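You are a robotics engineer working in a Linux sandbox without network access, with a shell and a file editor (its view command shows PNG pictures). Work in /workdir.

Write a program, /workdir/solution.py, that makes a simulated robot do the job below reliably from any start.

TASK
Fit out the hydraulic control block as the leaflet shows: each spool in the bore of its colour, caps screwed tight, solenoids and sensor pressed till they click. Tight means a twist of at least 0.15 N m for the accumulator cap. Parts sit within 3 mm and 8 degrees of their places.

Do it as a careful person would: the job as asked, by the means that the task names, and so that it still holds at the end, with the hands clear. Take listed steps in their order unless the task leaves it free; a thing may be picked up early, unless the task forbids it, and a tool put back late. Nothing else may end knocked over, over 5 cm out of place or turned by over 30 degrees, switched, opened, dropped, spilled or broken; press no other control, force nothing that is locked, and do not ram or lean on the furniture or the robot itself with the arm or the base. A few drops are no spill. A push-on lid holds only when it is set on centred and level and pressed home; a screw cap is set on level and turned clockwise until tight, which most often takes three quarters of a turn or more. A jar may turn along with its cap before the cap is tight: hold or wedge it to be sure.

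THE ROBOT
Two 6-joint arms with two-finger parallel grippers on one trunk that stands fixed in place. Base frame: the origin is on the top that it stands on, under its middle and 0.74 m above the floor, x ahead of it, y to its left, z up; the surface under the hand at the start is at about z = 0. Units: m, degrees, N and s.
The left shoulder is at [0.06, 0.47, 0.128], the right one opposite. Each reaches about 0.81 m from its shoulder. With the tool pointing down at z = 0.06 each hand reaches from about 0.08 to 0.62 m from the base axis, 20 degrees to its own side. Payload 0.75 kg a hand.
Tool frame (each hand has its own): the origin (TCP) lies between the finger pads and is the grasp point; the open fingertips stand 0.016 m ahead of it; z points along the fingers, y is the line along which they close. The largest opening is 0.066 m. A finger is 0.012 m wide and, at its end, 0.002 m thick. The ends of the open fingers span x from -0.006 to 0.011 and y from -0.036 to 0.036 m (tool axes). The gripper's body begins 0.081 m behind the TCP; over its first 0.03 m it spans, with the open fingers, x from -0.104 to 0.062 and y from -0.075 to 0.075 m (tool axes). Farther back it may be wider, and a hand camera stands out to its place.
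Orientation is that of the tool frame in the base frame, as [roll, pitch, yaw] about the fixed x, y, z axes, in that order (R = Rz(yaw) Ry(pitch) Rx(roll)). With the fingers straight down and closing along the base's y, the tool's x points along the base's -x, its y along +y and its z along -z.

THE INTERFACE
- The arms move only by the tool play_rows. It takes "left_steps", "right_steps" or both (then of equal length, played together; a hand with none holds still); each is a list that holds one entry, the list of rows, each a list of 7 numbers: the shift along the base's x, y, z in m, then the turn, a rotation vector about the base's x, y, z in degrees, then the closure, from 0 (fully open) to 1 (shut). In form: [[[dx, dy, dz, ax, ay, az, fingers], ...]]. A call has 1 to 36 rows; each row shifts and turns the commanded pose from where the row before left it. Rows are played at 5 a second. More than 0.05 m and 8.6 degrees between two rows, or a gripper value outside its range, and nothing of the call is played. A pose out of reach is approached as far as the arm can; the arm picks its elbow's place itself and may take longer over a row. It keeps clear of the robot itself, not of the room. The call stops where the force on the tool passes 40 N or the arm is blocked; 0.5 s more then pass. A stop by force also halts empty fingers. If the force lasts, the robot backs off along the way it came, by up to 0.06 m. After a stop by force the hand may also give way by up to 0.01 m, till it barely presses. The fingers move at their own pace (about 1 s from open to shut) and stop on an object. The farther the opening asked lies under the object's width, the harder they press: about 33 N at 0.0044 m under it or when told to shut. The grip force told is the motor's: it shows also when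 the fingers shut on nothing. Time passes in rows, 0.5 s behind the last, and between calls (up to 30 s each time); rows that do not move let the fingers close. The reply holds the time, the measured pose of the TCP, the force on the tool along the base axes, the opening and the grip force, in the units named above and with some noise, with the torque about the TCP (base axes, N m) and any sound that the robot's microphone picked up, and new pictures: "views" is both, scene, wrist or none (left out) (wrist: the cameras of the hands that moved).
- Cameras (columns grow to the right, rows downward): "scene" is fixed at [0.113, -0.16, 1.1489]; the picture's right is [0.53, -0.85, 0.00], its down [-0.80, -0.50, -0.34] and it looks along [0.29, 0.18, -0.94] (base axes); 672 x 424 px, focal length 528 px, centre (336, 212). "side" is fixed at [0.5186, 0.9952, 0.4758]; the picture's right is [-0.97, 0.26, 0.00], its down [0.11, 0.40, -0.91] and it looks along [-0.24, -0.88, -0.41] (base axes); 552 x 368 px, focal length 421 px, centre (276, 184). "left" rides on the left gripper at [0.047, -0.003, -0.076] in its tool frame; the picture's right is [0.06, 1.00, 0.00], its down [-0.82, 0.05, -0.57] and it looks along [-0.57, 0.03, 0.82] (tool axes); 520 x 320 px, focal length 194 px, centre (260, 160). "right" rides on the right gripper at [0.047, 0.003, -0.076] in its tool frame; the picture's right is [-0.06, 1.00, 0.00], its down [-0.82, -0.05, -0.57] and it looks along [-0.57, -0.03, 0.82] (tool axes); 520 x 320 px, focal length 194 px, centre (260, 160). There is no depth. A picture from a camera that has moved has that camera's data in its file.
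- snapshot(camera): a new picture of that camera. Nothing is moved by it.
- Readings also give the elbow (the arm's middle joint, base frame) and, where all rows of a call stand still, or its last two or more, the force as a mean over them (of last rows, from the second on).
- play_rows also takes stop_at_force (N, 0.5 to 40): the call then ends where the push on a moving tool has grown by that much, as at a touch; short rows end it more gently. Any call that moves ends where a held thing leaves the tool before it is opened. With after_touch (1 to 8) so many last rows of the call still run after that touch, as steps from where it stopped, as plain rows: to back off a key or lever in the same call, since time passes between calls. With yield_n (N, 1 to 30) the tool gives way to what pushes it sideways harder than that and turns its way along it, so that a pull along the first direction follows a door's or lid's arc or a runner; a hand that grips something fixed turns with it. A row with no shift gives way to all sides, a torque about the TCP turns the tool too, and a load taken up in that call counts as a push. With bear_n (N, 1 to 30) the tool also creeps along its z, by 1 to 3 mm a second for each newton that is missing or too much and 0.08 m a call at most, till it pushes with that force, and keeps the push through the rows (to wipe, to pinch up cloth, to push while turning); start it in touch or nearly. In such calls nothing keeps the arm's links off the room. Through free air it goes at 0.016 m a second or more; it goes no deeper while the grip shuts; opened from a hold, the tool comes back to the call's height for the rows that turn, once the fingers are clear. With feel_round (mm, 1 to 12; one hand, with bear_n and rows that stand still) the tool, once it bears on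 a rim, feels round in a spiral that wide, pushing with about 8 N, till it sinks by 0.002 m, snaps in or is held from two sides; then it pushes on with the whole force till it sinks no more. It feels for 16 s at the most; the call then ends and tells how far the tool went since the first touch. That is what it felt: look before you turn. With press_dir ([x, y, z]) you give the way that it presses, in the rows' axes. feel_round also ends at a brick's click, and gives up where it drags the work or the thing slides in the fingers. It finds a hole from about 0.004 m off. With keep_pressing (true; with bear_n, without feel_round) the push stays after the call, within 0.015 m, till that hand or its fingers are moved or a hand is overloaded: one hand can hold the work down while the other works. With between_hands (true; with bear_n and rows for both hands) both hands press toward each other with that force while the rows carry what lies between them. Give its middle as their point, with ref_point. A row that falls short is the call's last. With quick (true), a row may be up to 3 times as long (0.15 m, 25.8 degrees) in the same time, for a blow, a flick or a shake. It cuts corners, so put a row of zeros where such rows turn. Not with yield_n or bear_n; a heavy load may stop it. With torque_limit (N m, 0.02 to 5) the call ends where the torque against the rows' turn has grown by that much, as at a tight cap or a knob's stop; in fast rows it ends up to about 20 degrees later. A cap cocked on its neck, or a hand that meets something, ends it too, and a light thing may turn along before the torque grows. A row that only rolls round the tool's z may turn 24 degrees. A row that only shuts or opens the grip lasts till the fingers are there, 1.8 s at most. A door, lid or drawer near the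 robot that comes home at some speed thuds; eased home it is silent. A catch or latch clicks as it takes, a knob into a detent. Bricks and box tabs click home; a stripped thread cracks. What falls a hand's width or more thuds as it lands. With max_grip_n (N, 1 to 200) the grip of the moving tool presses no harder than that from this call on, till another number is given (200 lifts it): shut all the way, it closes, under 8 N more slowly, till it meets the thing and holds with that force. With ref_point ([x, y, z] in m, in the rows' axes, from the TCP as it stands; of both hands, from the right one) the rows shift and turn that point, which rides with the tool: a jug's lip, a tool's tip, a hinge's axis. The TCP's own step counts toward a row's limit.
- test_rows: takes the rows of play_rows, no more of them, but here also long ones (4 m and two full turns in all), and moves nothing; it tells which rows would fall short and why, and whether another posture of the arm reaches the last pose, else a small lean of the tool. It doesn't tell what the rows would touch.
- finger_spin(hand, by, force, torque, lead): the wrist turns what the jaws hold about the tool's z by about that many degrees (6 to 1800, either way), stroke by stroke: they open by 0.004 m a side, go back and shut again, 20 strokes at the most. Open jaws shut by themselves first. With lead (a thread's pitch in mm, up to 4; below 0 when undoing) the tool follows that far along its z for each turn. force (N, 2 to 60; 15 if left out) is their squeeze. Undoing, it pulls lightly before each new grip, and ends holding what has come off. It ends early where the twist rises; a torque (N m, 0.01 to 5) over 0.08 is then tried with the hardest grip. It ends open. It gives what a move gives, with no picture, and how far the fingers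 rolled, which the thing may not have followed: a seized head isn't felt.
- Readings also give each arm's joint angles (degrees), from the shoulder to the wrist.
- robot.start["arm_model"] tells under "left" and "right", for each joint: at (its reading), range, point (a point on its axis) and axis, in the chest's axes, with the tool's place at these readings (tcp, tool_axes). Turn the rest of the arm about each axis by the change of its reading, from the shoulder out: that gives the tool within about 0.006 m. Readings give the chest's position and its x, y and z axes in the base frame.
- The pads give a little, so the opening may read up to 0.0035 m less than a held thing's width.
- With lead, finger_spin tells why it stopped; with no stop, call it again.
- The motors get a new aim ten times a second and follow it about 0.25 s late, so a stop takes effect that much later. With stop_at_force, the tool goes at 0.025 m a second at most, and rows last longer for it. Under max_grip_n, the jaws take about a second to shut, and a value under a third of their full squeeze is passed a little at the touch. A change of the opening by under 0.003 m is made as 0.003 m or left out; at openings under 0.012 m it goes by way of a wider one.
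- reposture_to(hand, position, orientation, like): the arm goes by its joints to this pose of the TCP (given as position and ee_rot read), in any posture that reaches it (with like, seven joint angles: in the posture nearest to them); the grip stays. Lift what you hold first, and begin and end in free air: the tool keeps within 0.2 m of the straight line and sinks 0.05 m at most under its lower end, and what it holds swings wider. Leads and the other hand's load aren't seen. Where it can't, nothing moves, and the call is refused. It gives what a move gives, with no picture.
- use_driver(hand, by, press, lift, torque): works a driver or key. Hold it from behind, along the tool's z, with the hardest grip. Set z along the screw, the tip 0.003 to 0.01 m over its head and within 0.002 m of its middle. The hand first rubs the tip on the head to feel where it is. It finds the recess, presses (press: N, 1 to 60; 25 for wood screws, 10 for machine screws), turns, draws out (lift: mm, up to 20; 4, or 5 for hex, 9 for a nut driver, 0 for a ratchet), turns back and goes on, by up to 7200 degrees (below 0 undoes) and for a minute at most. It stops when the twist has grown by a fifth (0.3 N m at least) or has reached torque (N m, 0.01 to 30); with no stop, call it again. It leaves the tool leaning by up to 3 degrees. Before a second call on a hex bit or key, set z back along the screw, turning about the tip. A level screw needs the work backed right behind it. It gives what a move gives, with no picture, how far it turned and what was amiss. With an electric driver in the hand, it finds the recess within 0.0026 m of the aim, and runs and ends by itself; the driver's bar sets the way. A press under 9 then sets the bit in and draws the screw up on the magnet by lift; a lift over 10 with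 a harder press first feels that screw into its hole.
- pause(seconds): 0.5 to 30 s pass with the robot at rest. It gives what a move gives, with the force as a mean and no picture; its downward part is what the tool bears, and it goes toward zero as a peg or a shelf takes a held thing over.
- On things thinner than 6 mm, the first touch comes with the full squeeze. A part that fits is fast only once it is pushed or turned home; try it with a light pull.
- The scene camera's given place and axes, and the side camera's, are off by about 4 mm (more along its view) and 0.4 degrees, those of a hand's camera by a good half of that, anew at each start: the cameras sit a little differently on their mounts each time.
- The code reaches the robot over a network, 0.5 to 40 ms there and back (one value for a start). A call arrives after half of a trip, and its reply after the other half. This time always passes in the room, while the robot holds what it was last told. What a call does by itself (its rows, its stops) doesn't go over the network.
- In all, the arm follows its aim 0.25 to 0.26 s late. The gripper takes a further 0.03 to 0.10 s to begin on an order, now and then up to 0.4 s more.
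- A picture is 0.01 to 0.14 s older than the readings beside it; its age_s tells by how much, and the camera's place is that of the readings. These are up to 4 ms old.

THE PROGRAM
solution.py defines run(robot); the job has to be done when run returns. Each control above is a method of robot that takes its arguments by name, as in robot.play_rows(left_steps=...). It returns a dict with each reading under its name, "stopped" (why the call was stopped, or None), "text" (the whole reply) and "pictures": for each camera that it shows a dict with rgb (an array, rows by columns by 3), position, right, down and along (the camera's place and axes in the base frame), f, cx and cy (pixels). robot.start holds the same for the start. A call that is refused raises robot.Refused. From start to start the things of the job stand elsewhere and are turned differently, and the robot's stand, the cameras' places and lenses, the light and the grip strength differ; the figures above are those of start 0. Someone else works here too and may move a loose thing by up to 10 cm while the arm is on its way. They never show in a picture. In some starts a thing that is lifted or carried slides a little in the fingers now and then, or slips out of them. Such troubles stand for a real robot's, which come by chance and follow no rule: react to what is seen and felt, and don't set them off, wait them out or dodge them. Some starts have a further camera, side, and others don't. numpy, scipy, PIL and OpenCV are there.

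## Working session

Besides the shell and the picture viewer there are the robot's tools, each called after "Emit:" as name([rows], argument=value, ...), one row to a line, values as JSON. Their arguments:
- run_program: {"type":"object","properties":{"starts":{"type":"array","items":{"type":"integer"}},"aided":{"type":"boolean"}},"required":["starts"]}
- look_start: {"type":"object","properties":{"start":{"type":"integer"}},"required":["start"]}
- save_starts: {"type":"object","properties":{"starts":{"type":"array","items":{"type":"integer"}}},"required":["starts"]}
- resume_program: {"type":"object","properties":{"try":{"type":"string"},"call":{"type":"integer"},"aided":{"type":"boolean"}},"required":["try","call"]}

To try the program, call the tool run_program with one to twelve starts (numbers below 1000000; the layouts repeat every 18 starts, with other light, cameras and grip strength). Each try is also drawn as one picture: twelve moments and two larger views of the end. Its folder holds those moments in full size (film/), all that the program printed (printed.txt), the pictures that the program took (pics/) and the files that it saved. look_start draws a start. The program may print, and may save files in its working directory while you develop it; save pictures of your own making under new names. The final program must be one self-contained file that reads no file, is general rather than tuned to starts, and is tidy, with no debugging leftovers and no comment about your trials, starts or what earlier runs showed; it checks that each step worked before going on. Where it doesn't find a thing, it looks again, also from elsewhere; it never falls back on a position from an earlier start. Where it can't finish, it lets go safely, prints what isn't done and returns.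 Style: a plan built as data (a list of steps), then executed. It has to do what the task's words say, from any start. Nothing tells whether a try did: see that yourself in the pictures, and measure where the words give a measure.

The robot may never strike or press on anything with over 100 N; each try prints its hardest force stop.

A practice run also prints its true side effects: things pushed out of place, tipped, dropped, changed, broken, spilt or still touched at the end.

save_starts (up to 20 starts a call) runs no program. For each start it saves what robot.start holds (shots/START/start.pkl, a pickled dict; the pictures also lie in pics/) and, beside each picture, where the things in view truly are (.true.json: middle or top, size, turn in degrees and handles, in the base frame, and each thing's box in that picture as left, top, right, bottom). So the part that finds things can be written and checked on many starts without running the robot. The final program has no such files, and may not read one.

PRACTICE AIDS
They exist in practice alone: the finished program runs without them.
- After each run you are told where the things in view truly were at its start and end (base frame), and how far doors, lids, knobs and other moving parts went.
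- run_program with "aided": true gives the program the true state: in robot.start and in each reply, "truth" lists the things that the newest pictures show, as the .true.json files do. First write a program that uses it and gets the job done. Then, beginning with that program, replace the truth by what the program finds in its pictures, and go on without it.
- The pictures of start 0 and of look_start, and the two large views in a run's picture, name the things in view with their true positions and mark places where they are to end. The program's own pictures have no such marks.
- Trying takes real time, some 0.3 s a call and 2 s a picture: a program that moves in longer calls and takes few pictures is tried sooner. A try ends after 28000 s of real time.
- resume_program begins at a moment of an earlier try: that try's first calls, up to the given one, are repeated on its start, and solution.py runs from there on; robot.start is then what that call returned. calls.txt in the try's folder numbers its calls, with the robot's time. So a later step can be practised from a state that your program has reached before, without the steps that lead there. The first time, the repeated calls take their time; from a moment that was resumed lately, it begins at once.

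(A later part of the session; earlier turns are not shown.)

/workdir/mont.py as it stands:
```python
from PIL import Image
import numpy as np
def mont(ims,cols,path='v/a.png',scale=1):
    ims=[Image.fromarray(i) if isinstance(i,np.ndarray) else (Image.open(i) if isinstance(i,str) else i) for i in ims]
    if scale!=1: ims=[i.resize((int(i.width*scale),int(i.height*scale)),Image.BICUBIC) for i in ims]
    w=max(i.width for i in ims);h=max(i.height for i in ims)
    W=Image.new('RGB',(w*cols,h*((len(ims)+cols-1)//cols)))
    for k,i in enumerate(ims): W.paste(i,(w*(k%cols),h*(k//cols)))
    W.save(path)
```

View /workdir/runs/036_start125/film.png

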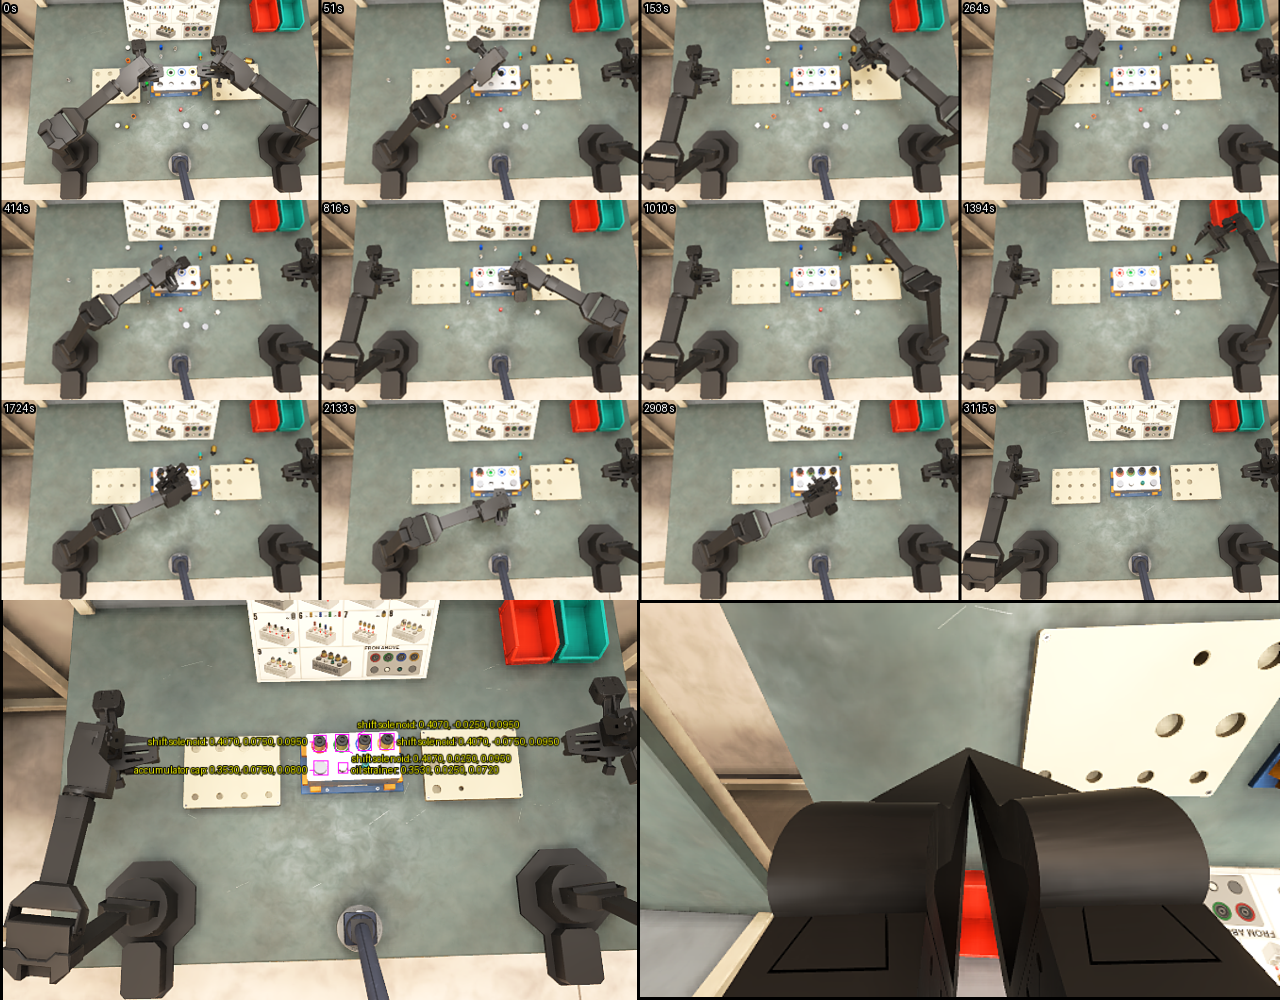

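```bash
cd /workdir && python3 - <<'E'
from mont import *
import glob
from PIL import ImageDraw
ims=[];Z=[]
for s in range(114,126):
    f=sorted(glob.glob(f'runs/036_start{s}/film/*.png'))[-1];im=Image.open(f).convert('RGB');print(s,im.size)
    a=im.copy();ImageDraw.Draw(a).text((5,5),str(s),fill=(255,255,0));ims.append(a)
mont(ims[:6],3,'v/end_a.png');mont(ims[6:],3,'v/end_b.png')
# last pictures the program took
for s in range(114,126):
    P=sorted(glob.glob(f'runs/036_start{s}/pics/*.png'),key=lambda f:int(f.split('/')[-1].split('_')[0]))
    print(s,[p.split('/')[-1] for p in P[-4:]])
E
cat src/k_job.py
```

```text
114 (640, 400)
115 (640, 400)
116 (640, 400)
117 (640, 400)
118 (640, 400)
119 (640, 400)
120 (640, 400)
121 (640, 400)
122 (640, 400)
123 (640, 400)
124 (640, 400)
125 (640, 400)
114 ['1587_right.png', '1591_right.png', '1603_right.png', '1612_right.png']
115 ['1086_left.png', '1122_left.png', '1128_left.png', '1135_left.png']
116 ['1478_right.png', '1528_right.png', '1534_right.png', '1545_right.png']
117 ['2298_right.png', '2309_right.png', '2311_right.png', '2322_right.png']
118 ['1618_left.png', '1621_left.png', '1627_left.png', '1641_left.png']
119 ['1428_right.png', '1495_right.png', '1502_right.png', '1509_right.png']
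120 ['1830_right.png', '1950_right.png', '1957_right.png', '1965_right.png']
121 ['1668_right.png', '1679_right.png', '1682_right.png', '1690_right.png']
122 ['2276_right.png', '2281_right.png', '2287_right.png', '2293_right.png']
123 ['1214_right.png', '1218_right.png', '1223_right.png', '1232_right.png']
124 ['1103_right.png', '1109_right.png', '1115_right.png', '1122_right.png']
125 ['1777_right.png', '1784_right.png', '1791_right.png', '1802_right.png']


# ---------------------------------------------------------------- the job

ACCUMULATORS = ("left accumulator", "right accumulator")
# The leaflet's steps: what is done, with which part, at which bore.
PLAN = [
    *(("put in", "accumulator spring", bore) for bore in ACCUMULATORS),
    *(("put in", "piston", bore) for bore in ACCUMULATORS),
    *((action, "cap", bore) for bore in ACCUMULATORS for action in ("put in", "screw tight")),
    *(("put in", "valve spring", bore) for bore in COLOURS),
    *(("put in", f"{bore} spool", bore) for bore in COLOURS),
    *((action, "solenoid", bore) for bore in COLOURS for action in ("put in", "press home")),
    *((action, "strainer", "strainer") for action in ("put in", "push down")),
    *((action, "sensor", "sensor") for action in ("put in", "press home"))]
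CHAMFER = 1.5 * MM
# How far round a place a close and a wide look reach.
CLOSE, WIDE = 0.035, 0.13
# Where a bore is felt for, along the fingers and across them. The load is measured anew for each return to the middle.
SEARCH = np.array([(0, 0), (0, 0), (-1.5, 0), (1.5, 0), (0, 1.5), (0, -1.5),
                   (0, 0), (-2, 1.2), (2, -1.2), (-2, -1.2), (2, 1.2), (-4, 0), (4, 0)]) * MM
# The twist that a tight cap has to bear: the 0.15 N m asked for, the wrist's own friction and a reserve.
TIGHT = 0.21
# The most twist that a cap shows while it runs free.
RUNNING = 0.14
STROKE = 265 * DEG
MOST_MISHAPS = 8


class Job:
    """Carries out the steps of a plan.

    For the step in hand, `tried` holds the stances that a part was taken in, `released` whether it was let go in its
    bore, and `lost` where it was last known to be if it has gone astray."""

    def __init__(self, robot, plan):
        self.cell, self.steps = Cell(robot, self.sought), list(plan)
        self.tried, self.lost, self.released = [], None, False
        self.actions = {"put in": self.put_in, "screw tight": self.screw_tight, "press home": self.press_home,
                        "push down": self.push_down}

    def needed(self, kind):
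        return sum(step[:2] == ("put in", kind.name) for step in self.steps)

    def sought(self):
        return [kind for kind in KINDS.values() if self.needed(kind)]

    def candidates(self, kind):
        """The likeliest loose parts of a kind, no more than the plan still needs."""
        parts = [part for part in self.cell.loose if part.kind == kind and self.cell.believes(part)]
        return sorted(parts, key=self.cell.loose.get, reverse=True)[:self.needed(kind)]

    def planner(self, kind, bore, least=ROOM):
        return Planner(self.cell.arms, kind, self.cell.mouth(bore), self.cell.solids, self.tried, least)

    def choose(self, kind, bore):
        """The way to go on with a part of this kind, or with one in its way, that has just been seen from close by."""
        seen, searches = [], 0
        for _ in range(12):
            planner, parts = self.planner(kind, bore), self.candidates(kind)
            unseen = [part for part in parts if part not in seen]
            move = (planner.plan([part for part in parts if ground_under(part.centre)])
                    or planner.plan([part for part in parts if part in seen]) or planner.plan(unseen))
            if move is None and unseen:
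                seen += self.find_again(self.cell.nearest_arm(unseen[0].centre), unseen[0])
                continue
            move = move or self.clearing(parts, bore) or self.planner(kind, bore, BRUSHING).plan(parts)
            P('  plan', move and (move.take.arm.hand, move.part.kind.name, (move.part.centre * 1e3).round(), lean_of(move.take.held), round(move.cost, 1), move.rest and move.rest.centre))  # dev
            if move is None:
                searches += 1
                if searches > 2:
                    break
                self.search(kind, searches * 10 * DEG)
                seen = []
            elif move.part in seen:
                return move
            else:
                seen += self.find_again(move.take.arm, move.part)
        raise Trouble(f"no {kind.name} was found that a hand can take")

    def clearing(self, parts, bore):
        """The move that takes away the nearest thing that can be moved from beside one of these parts, or None."""
        others = [other for kind in KINDS.values() for other in self.candidates(kind)]
        pairs = [(np.linalg.norm(part.centre - other.centre), other)
                 for part, other in product(parts, others) if other is not part]
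        for distance, other in sorted(pairs, key=lambda pair: pair[0]):
            planner = self.planner(other.kind, bore)
            move = distance < 0.07 and planner.by_rest(other, planner.options(other))
            if move:
                return move
        return None

    def search(self, kind, swing):
        """Surveys the bench anew, and then looks closely at the things that can't be what they seem."""
        cell = self.cell
        cell.survey(swing)
        if not self.candidates(kind):
            self.search_top(kind)
        known = [part for other in KINDS.values() for part in self.candidates(other)]
        for part in sorted(set(cell.loose) - set(known), key=cell.loose.get, reverse=True)[:8]:
            if not self.candidates(kind):
                cell.inspect(cell.nearest_arm(part.centre), part.centre, CLOSE, 2, kind)

    def search_top(self, kind):
        middle = on_block(self.cell.block, UP * BLOCK_TOP)
        self.cell.inspect(self.cell.nearest_arm(middle), middle, 0.11, 4, kind)

    def look_for(self, lost):
        """Searches the block, the bench round the place where a part was lost and then all the bench, till it shows."""
        cell, kind, spot = self.cell, lost.kind, lost.centre * [1, 1, 0]
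        searches = (lambda: block_solids(cell.block)[0].distance(spot) < 0.06 and self.search_top(kind),
                    lambda: cell.inspect(cell.nearest_arm(spot), spot + UP * 0.01, WIDE, 5, kind),
                    lambda: cell.survey(0))
        for search in searches:
            if len(self.candidates(kind)) < self.needed(kind):
                search()

    def find_again(self, arm, part):
        """The parts that show where one was. If none of its kind does, all round there is searched."""
        cell = self.cell
        seen = cell.inspect(arm, part.centre, CLOSE, 2, part.kind)
        cell.loose.pop(part, None)
        if any(other.kind == part.kind and cell.believes(other) for other in seen):
            return seen
        return [other for other in cell.inspect(arm, part.centre, WIDE, 5, part.kind) if part.meets(other)]

    def pick(self, part, take):
        """Takes a loose part. Tells whether it was where it had been seen and is now in the hand."""
        cell, arm = self.cell, take.arm
        self.tried.append(take)
        arm.grip(take.gap)
        cell.travel(arm, take.posture(APPROACH))
        view = cell.labelled(arm.look(), ground_under(part.centre))
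        if not still_there(part, view):
            P('  NOT THERE')  # dev
            return False
        exact = polish(part, cell.close_ups + [view], cell.ledges)
        goal = take.position + (exact.centre - part.centre) * [1, 1, 0.5], take.axes
        arm.glide(take.over(APPROACH), goal)
        P('  grip: polish', (exact.centre - part.centre) * 1e3, 'miss', (arm.pose[0] - goal[0]) * 1e3)  # dev
        miss = (arm.pose[0] - goal[0]) * UP
        if 1.5 * MM < abs(miss[2]) < 6 * MM:
            arm.glide(arm.pose, (goal[0] - miss * 0.6, goal[1]))
            P('   miss', (arm.pose[0] - goal[0]) * 1e3)  # dev
        held = exact.seen_from(*arm.pose)
        if arm.pose[0][2] - goal[0][2] < 3 * MM:
            arm.grip(0)
        if arm.holds(take.held):
            del cell.loose[part]
            axis = take.held.axis if take.held.endwise else held.axis * np.sign(held.axis @ take.held.axis) * [1, 0, 1]
            arm.load = Part(part.kind, held.centre * [1, 0, 1], unit(axis))
        else:
            P('  NO HOLD', arm.gap)  # dev
            arm.grip(take.gap)
        arm.glide(goal, take.over(APPROACH))
        return arm.load is not None

    def seen_load(self, arm):
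        """The load as the hand camera shows it."""
        if not arm.holds(arm.load):
            raise Trouble(f"the {arm.load.kind.name} has left the hand")
        if arm.load.endwise:
            return arm.load
        seen = measure_held(arm.load, arm.look(), arm.calibration.camera(np.zeros(3), np.eye(3)))
        P('  held', arm.load.centre * 1e3, lean_of(arm.load), '->', seen.centre * 1e3, lean_of(seen), truth_in_hand(arm, seen))  # dev
        return seen

    def line_up(self, arm, find_stance, doubted=False):
        """Carries the load over the place that `find_stance` has for it. Returns the stance there, or None.

        A load that may have slid in the fingers is first measured over the plain bench, where its edges show best."""
        if doubted:
            P('  doubted')  # dev
            self.cell.park(arm)
            arm.load = self.seen_load(arm)
        stance = find_stance(arm.load)
        if stance is not None:
            self.cell.travel(arm, stance.posture(APPROACH))
            slide = np.linalg.norm(self.seen_load(arm).rims() - arm.load.rims(), axis=1).max()
            if slide > 2.5 * MM and not doubted:
                return self.line_up(arm, find_stance, True)
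        return stance

    def set_down(self, arm, planned=None):
        """Lays the load on the bench, at the given place if that can be done, and at worst just as it is held."""
        cell, kind, as_held = self.cell, arm.load.kind, tool_axes(0) @ arm.load.axis
        axes = [UP] * (not kind.lies) + [heading(a) for a in np.arange(0, 360, 30) * DEG] + [as_held]
        spots = resting_places(kind, cell.arms, cell.solids(), arm.pose[0] * [1, 1, 0])[:12]
        rests = [Part.resting(kind, *spot[:2], axis) for axis in axes for spot in spots]
        for rest in filter(None, [planned, *rests]):
            stance = self.line_up(arm, lambda held: best_stance(arm, held, rest, cell.solids()))
            if stance is not None:
                arm.glide(stance.over(APPROACH), stance.over(-MM))
                arm.grip(stance.gap)
                arm.load, cell.loose[rest] = None, 1.0
                arm.glide(stance.over(-MM), stance.over(APPROACH))
                return
        raise Trouble(f"there is no place to lay the {kind.name} down")

    def fetch(self, kind, bore):
        """Takes a part, by way of a resting place where it must. Returns the arm that has it."""
        for _ in range(8):
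            move = self.choose(kind, bore)
            if self.pick(move.part, move.take):
                if move.rest is None:
                    return move.take.arm
                self.set_down(move.take.arm, move.rest)
        raise Trouble(f"no {kind.name} could be taken")

    def enter(self, stance, mouth, offset):
        """Lowers the foot of the load into a bore, aiming so far beside its middle. Tells whether it went in.

        A part that binds well below the chamfer counts as in: it sets itself straight once the fingers let it go."""
        arm, foot, depth = stance.arm, stance.held.point(0), entry_depth(stance.held)
        q = arm.calibration.joints(stance.position + offset + UP * (depth - CHAMFER), stance.axes)
        arm.follow([arm.swung(q, foot, mouth[2] + 12 * MM)[0]])
        arm.centre(foot, mouth + offset - UP * CHAMFER)
        for goal in (5 * MM, depth) if depth > 7.5 * MM else (depth,):
            for push in (0, 2 * MM, 4 * MM):
                arm.swing(foot, mouth[2] - goal - push)
                P('   down %.1f' % (goal * 1e3), (arm.place(foot) - mouth) * 1e3)  # dev
                if arm.place(foot)[2] < mouth[2] - goal + 1.8 * MM:
                    break
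            else:
                return depth < 2 * CHAMFER or arm.place(foot)[2] < mouth[2] - 4 * CHAMFER
        return True

    def let_go(self, stance):
        """Opens the hand on an entered part. One that should sink is felt for, and stays held if it has stuck."""
        arm, kind = stance.arm, stance.held.kind
        arm.grip(stance.gap)
        if kind.seat is None:
            arm.grip(0)
            if arm.holds(stance.held):
                raise Trouble(f"the {kind.name} has stuck in the mouth of its bore")
            P('  after', arm.gap) if arm.gap > 0.001 else 0  # dev
            arm.grip(stance.gap)
        arm.load, self.released = None, True

    def put_in(self, kind, bore):
        """Takes a part and feels for its bore. A squat one gets few tries, as they turn it over in the fingers."""
        cell, mouth = self.cell, self.cell.mouth(bore)
        arm = self.fetch(kind, bore)
        for number, (forth, aside) in enumerate(SEARCH if kind.length > 2 * kind.radius else SEARCH[:2]):
            doubted = number > 0 and not (forth or aside)
            stance = self.line_up(arm, lambda held: entry_stance(arm, held, mouth, cell.solids()), doubted)
            if stance is None:
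                break
            across = unit(stance.axes[:, 1] * [1, 1, 0])
            cell.link.heard = ""
            P('  enter', forth * 1e3, aside * 1e3)  # dev
            if self.enter(stance, mouth, forth * np.cross(across, UP) + aside * across):
                self.let_go(stance)
            arm.glide(arm.pose, stance.over(APPROACH))
            if arm.load is None:
                cell.fit(kind, bore)
                clear = clear_round(mouth, cell.labelled(arm.look(), BLOCK_TOP))
                P('  truth', clear, truth_near(arm, mouth))  # dev
                if clear or self.in_bore(kind, bore):
                    return
                break
        raise Trouble(f"the {kind.name} didn't go into its bore")

    def borne_out(self, part):
        """Whether a part on the block shows again from more sides, as a shadow there doesn't."""
        cell = self.cell
        again = cell.inspect(cell.nearest_arm(part.centre), part.centre, 1.5 * CLOSE, 4, part.kind)
        if any(map(part.meets, again)):
            return True
        for other in (part, *again):
            cell.loose.pop(other, None)
        return False

    def in_bore(self, kind, bore, missed=False):
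        """Looks from several sides for a part that should be in its bore, and tells whether it is.

        One that lies astray counts as loose. One that doesn't show is lost if the fingers have missed it, too."""
        cell, mouth = self.cell, self.cell.mouth(bore)
        cell.fitted.pop(bore, None)
        found = cell.inspect(cell.nearest_arm(mouth), mouth + UP * 0.01, CLOSE, 2, kind)
        if found and not kind.seat and not self.borne_out(found[0]):
            found = []
        inside, self.released = not found and not missed, False
        if found and kind.seat and stands_in(mouth, found[0], cell.close_ups):
            del cell.loose[found[0]]
            inside = True
        if inside:
            cell.fit(kind, bore)
        else:
            self.lost = Part.entered(kind, mouth, 0)
        return inside

    def reach_fitted(self, bore, holds, makeshifts=()):
        """The best stance that has the part in a bore in one of these holds, or else in one of the makeshifts."""
        cell, part = self.cell, self.cell.fitted[bore]
        for ways in (holds, makeshifts):
            stance = cheapest(best_stance(arm, held, part, cell.solids(part)) for arm in cell.arms for held in ways)
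            if stance is not None:
                return stance
        raise Trouble(f"no hand gets at the {part.kind.name}")

    def twists(self, arm):
        """The twists that a held cap shows while the wrist turns on in small steps, till it has twice borne enough."""
        start, twists = arm.joints, []
        while len(twists) < 8 and np.sum(np.array(twists) > TIGHT) < 2:
            arm.follow([arm.rolled(start, (len(twists) + 1) * 3 * DEG - STROKE / 2)])
            twists.append(arm.twist)
        P('    twist', np.array(twists))  # dev
        return np.array(twists)

    def screw_tight(self, kind, bore):
        """Turns a cap in long strokes of the wrist till it resists, and tries with a new grip whether it is tight."""
        square = Part(kind, (PAD[2] + kind.seat + 5 * MM - kind.length / 2) * UP, -UP)
        stance = self.reach_fitted(bore, [square], [replace(square, axis=-UP @ rot_y(3 * DEG))])
        arm, resists = stance.arm, False
        low, raised, high = (arm.rolled(stance.posture(height), -STROKE / 2) for height in (0, 6 * MM, APPROACH))
        arm.grip(stance.gap)
        self.cell.travel(arm, high)
        for _ in range(12):
            arm.glide(arm.pose, arm.calibration.tool(low))
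            arm.grip(0)
            P('  stroke', (arm.pose[0] - stance.position) * 1e3, arm.gap)  # dev
            if not arm.holds(stance.held):
                raise Missing("the cap isn't where the fingers shut")
            if resists:
                twists = self.twists(arm)
                if np.sum(twists > TIGHT) >= 2:
                    arm.grip(stance.gap)
                    arm.glide(arm.pose, (stance.over(APPROACH)[0], arm.pose[1]))
                    P('  truth', truth_near(arm, self.cell.mouth(bore)))  # dev
                    return
                resists = twists.max() > RUNNING
            else:
                stroke = arm.leading(ramp(arm.joints, arm.rolled(arm.joints, STROKE / 2), 7.9 * DEG))[:-2]
                resists = not arm.play(arm.rows(stroke), torque_limit=0.17) or arm.twist > TIGHT
                P('    rolled to %.0f' % (arm.joints[5] * arm.kinematics.signs[5] / DEG), (arm.pose[0] - stance.position) * 1e3, arm.gap, arm.twist)  # dev
            arm.grip(stance.gap)
            arm.follow(ramp(arm.joints, raised, 7.5 * DEG))
        raise Trouble("the cap doesn't get tight")

    def press(self, kind, bore, forces, done):
        """Presses ever harder on a part with the shut fingertips, till `done` says so of its height over its seat."""
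        top = self.cell.fitted[bore].point(kind.length)
        stance = self.reach_fitted(bore, [in_hand(replace(kind, grip=kind.length), lean) for lean in LEANS[:7]])
        arm, tip = stance.arm, PAD - [np.clip(30 * stance.axes[2, 0], -4.5, 4.5) * MM, 0, 0]
        self.cell.travel(arm, arm.swung(stance.posture(0), tip, top[2] + APPROACH)[0])
        arm.grip(0)
        arm.swing(tip, top[2] + 15 * MM)
        arm.centre(tip, top)
        touch = arm.swung(arm.joints, tip, top[2])[0]
        for force in forces:
            arm.press(touch, tip, force)
            height = arm.place(tip)[2] - top[2]
            P('  press', force, arm.hand, lean_of(stance.held), (arm.place(tip) - top) * 1e3, arm.read('ft_force'))  # dev
            if done(height) or height < -5 * MM:
                break
        arm.glide(arm.pose, stance.over(APPROACH))
        if not done(height) and height < -5 * MM:
            raise Missing(f"the {kind.name} isn't under the fingertips")
        if not done(height):
            raise Trouble(f"the {kind.name} didn't go home")

    def press_home(self, kind, bore):
        self.press(kind, bore, (10, 15, 20, 26, 33), lambda height: "snap" in self.cell.link.heard)

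    def push_down(self, kind, bore):
        self.press(kind, bore, (8, 12, 16), lambda height: abs(height) < 2.5 * MM)

    def free_hands(self):
        """Lifts the hands clear and lays down what they hold."""
        for arm in sorted(self.cell.arms, key=lambda arm: arm.load is None):
            if arm.load and not arm.holds(arm.load):
                self.lost, arm.load = arm.load.moved(*arm.pose), None
                P('  lost at', self.lost.centre * 1e3)  # dev
            if arm.load is None and arm.closure == 1:
                arm.grip(min(arm.gap + 10 * MM, OPENING))
            if arm.command is None or arm.pose[0][2] < 0.14:
                arm.back_off(UP * APPROACH)
            if arm.load:
                self.set_down(arm)

    def recover(self, trouble):
        """After a mishap: frees the hands, sees whether the step's part is in its bore, and looks for what is lost."""
        self.free_hands()
        action, name, bore = self.steps[0]
        if action == "put in":
            if self.released and self.in_bore(KINDS[name], bore):
                del self.steps[0]
        elif not self.in_bore(KINDS[name], bore, isinstance(trouble, Missing)):
            self.steps.insert(0, ("put in", name, bore))
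        if self.lost:
            self.look_for(self.lost)
            self.lost = None

    def work(self):
        """Carries out the steps in their order, each until it has worked."""
        mishaps, fewest = 0, len(self.steps)
        while self.steps:
            try:
                checkpoint(self)  # dev
                (action, name, bore), self.released = self.steps[0], False
                self.actions[action](KINDS[name], bore)
                del self.steps[0]
            except Trouble as trouble:
                mishaps = self.overcome(trouble, mishaps)
            if len(self.steps) < fewest:
                mishaps, fewest, self.tried = 0, len(self.steps), []

    def overcome(self, trouble, mishaps):
        """Recovers from a trouble, and from any that the recovery meets. Returns the count of the step's mishaps."""
        while mishaps < MOST_MISHAPS:
            P('TROUBLE', trouble)  # dev
            print(f"Trying again, because {trouble}.")
            mishaps += 1
            try:
                self.recover(trouble)
                return mishaps
            except Trouble as further:
                trouble = further
        raise trouble

    def persist(self, task):
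        """Does a task, and begins it anew with free hands after a trouble."""
        for _ in range(2):
            try:
                return task()
            except Trouble as trouble:
                print(f"Trying again, because {trouble}.")
                self.free_hands()
        return task()

    def park(self):
        for arm in self.cell.arms:
            self.cell.park(arm)

    def start(self):
        self.persist(self.cell.prepare)
        self.work()

    def finish(self):
        """Lays down whatever an unfinished step has left in a hand, and takes the hands clear."""
        if self.steps:
            self.persist(self.free_hands)
        self.persist(self.park)


def run(robot):
    job = Job(robot, PLAN)
    for stage in (job.start, job.finish):
        try:
            stage()
        except Exception as trouble:
            print(f"Stopped, because {trouble}.")
    for action, name, bore in job.steps:
        print(f"Not done: {action}, {name}, {bore} bore.")
    if not job.steps:
        print("The block is fitted out.")
```

View /workdir/v/end_a.png

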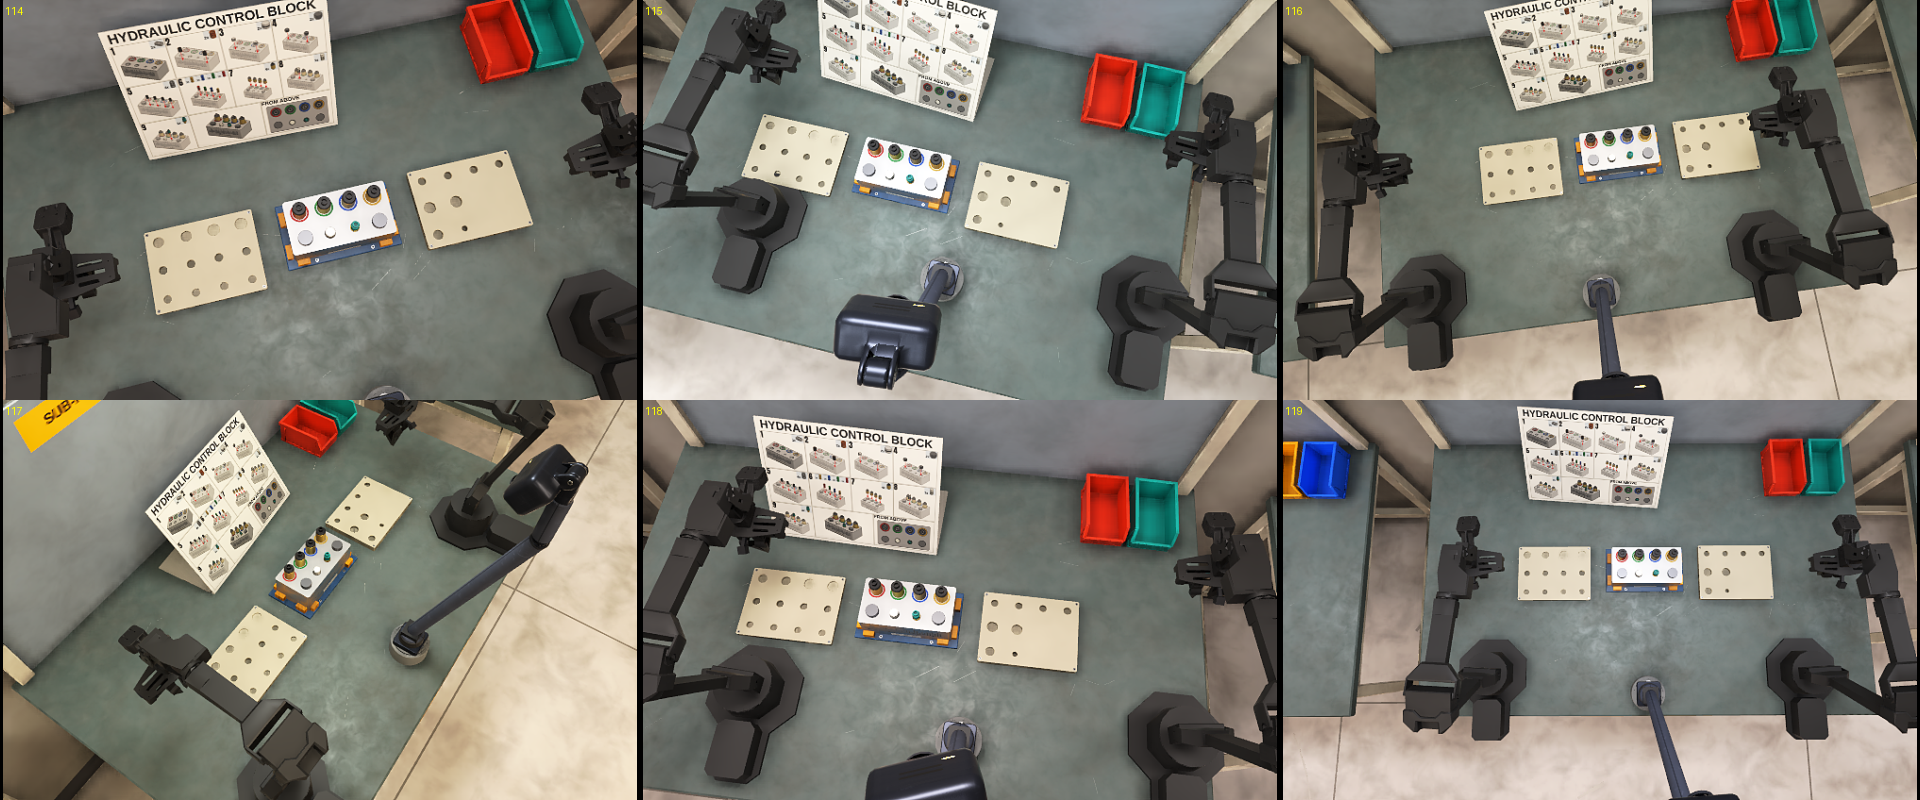

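View /workdir/v/end_b.png

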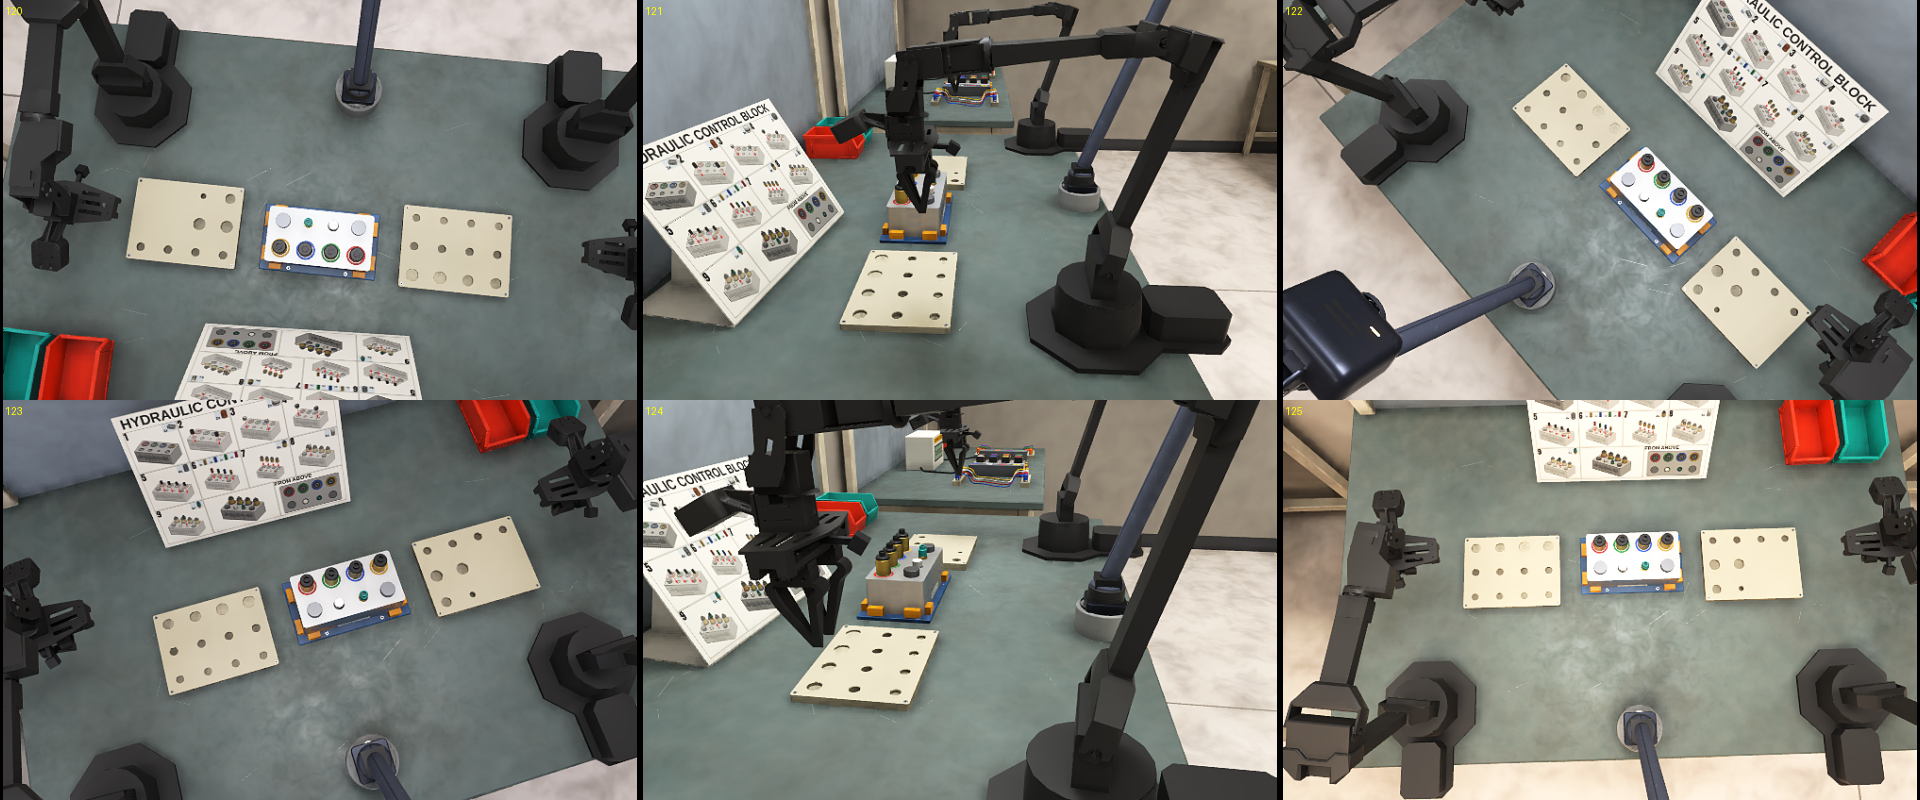

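```bash
cd /workdir && python3 - <<'E'
from mont import *
import glob
F=sorted(glob.glob('runs/036_start115/film/*.png'))
a=[Image.open(f).convert('RGB').crop((85,100,225,210)).resize((520,408),Image.BICUBIC) for f in (F[2],F[6],F[-1])]
b=[Image.open('runs/036_start121/pics/'+n).convert('RGB') for n in ('1679_right.png','1682_right.png','1690_right.png')]
mont(a+b,3,'v/a.png')
L=[]
for s in range(114,126):
    P=sorted(glob.glob(f'runs/036_start{s}/pics/*.png'),key=lambda f:int(f.split('/')[-1].split('_')[0]));L.append(P[-1])
mont(L,3,'v/b.png')
E
```

```text
(no output)
```

View /workdir/v/a.png

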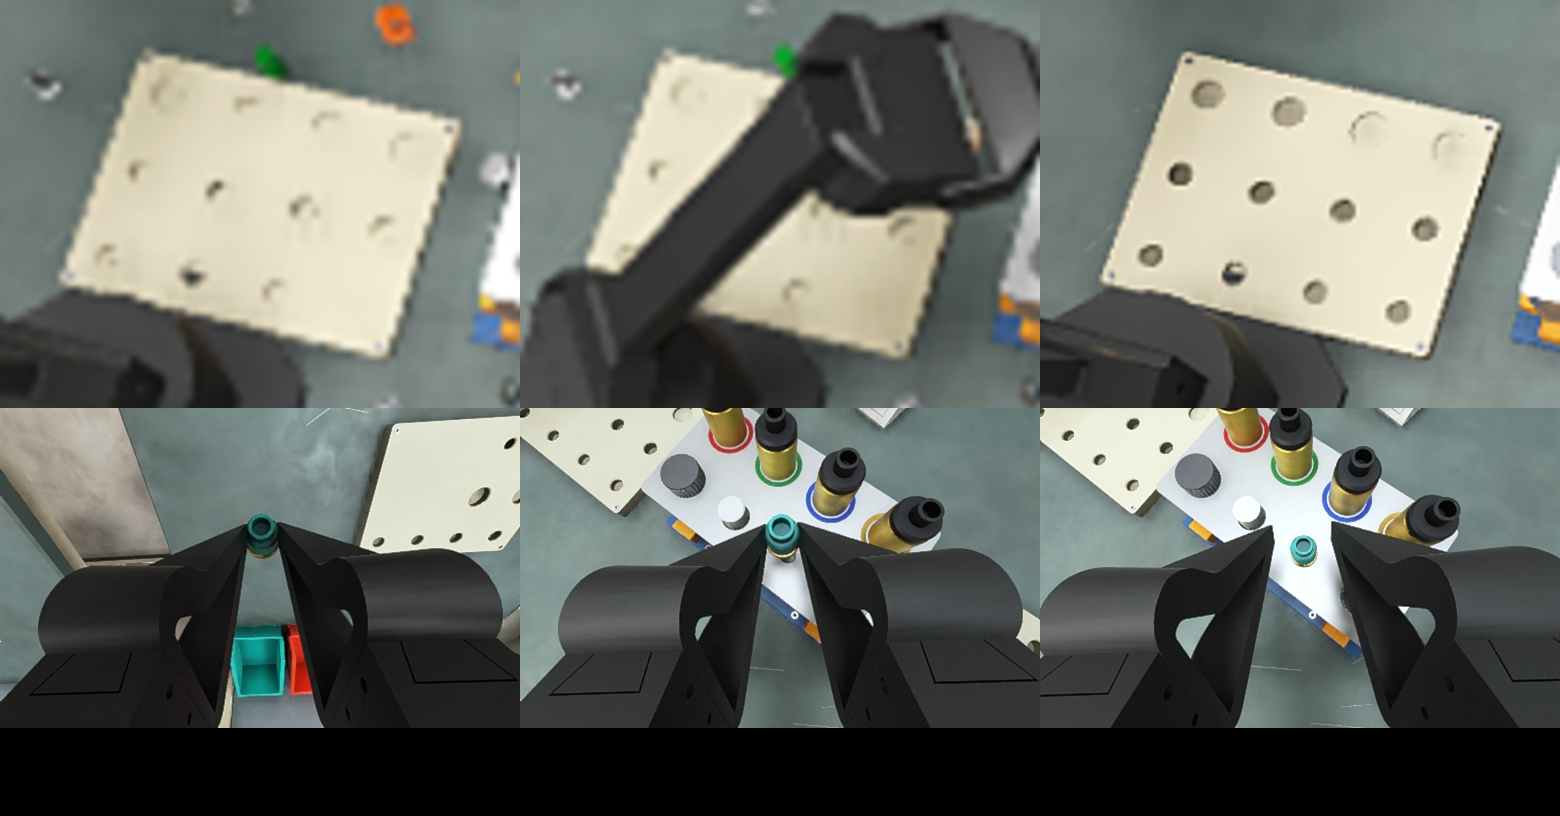

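View /workdir/v/b.png

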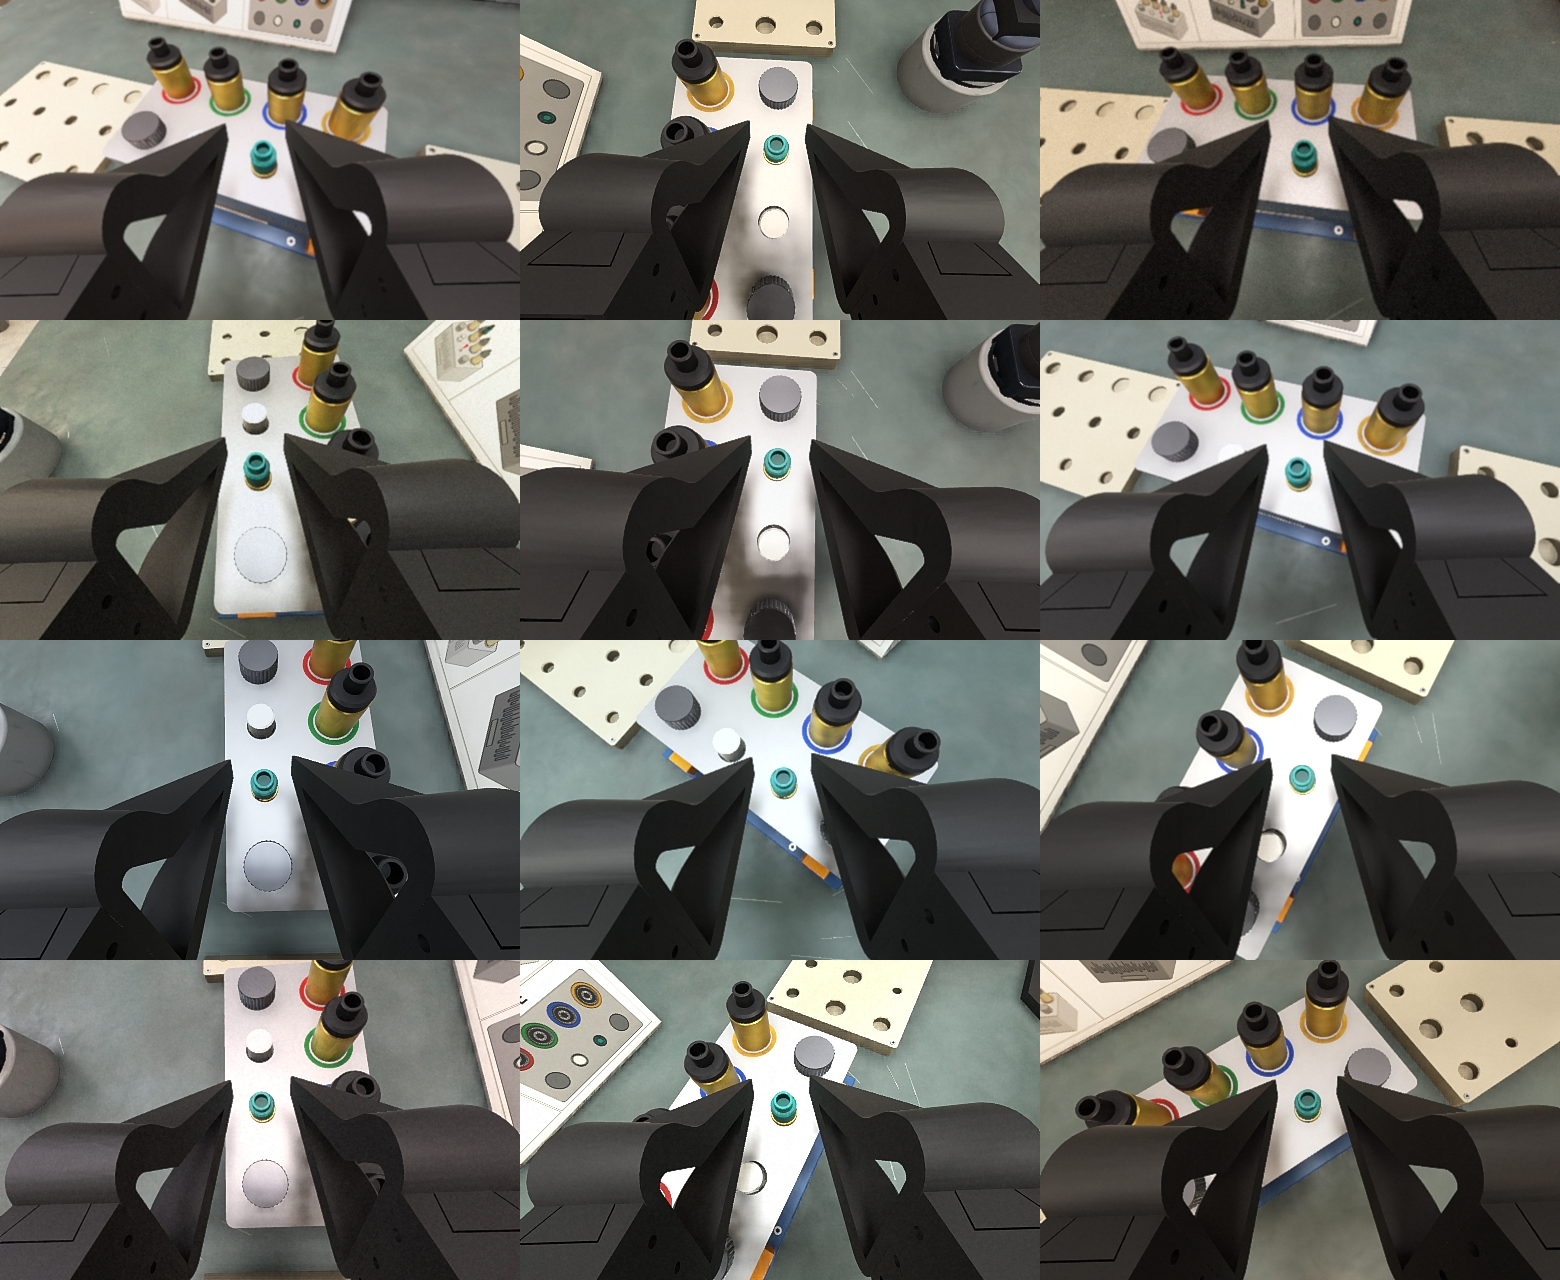

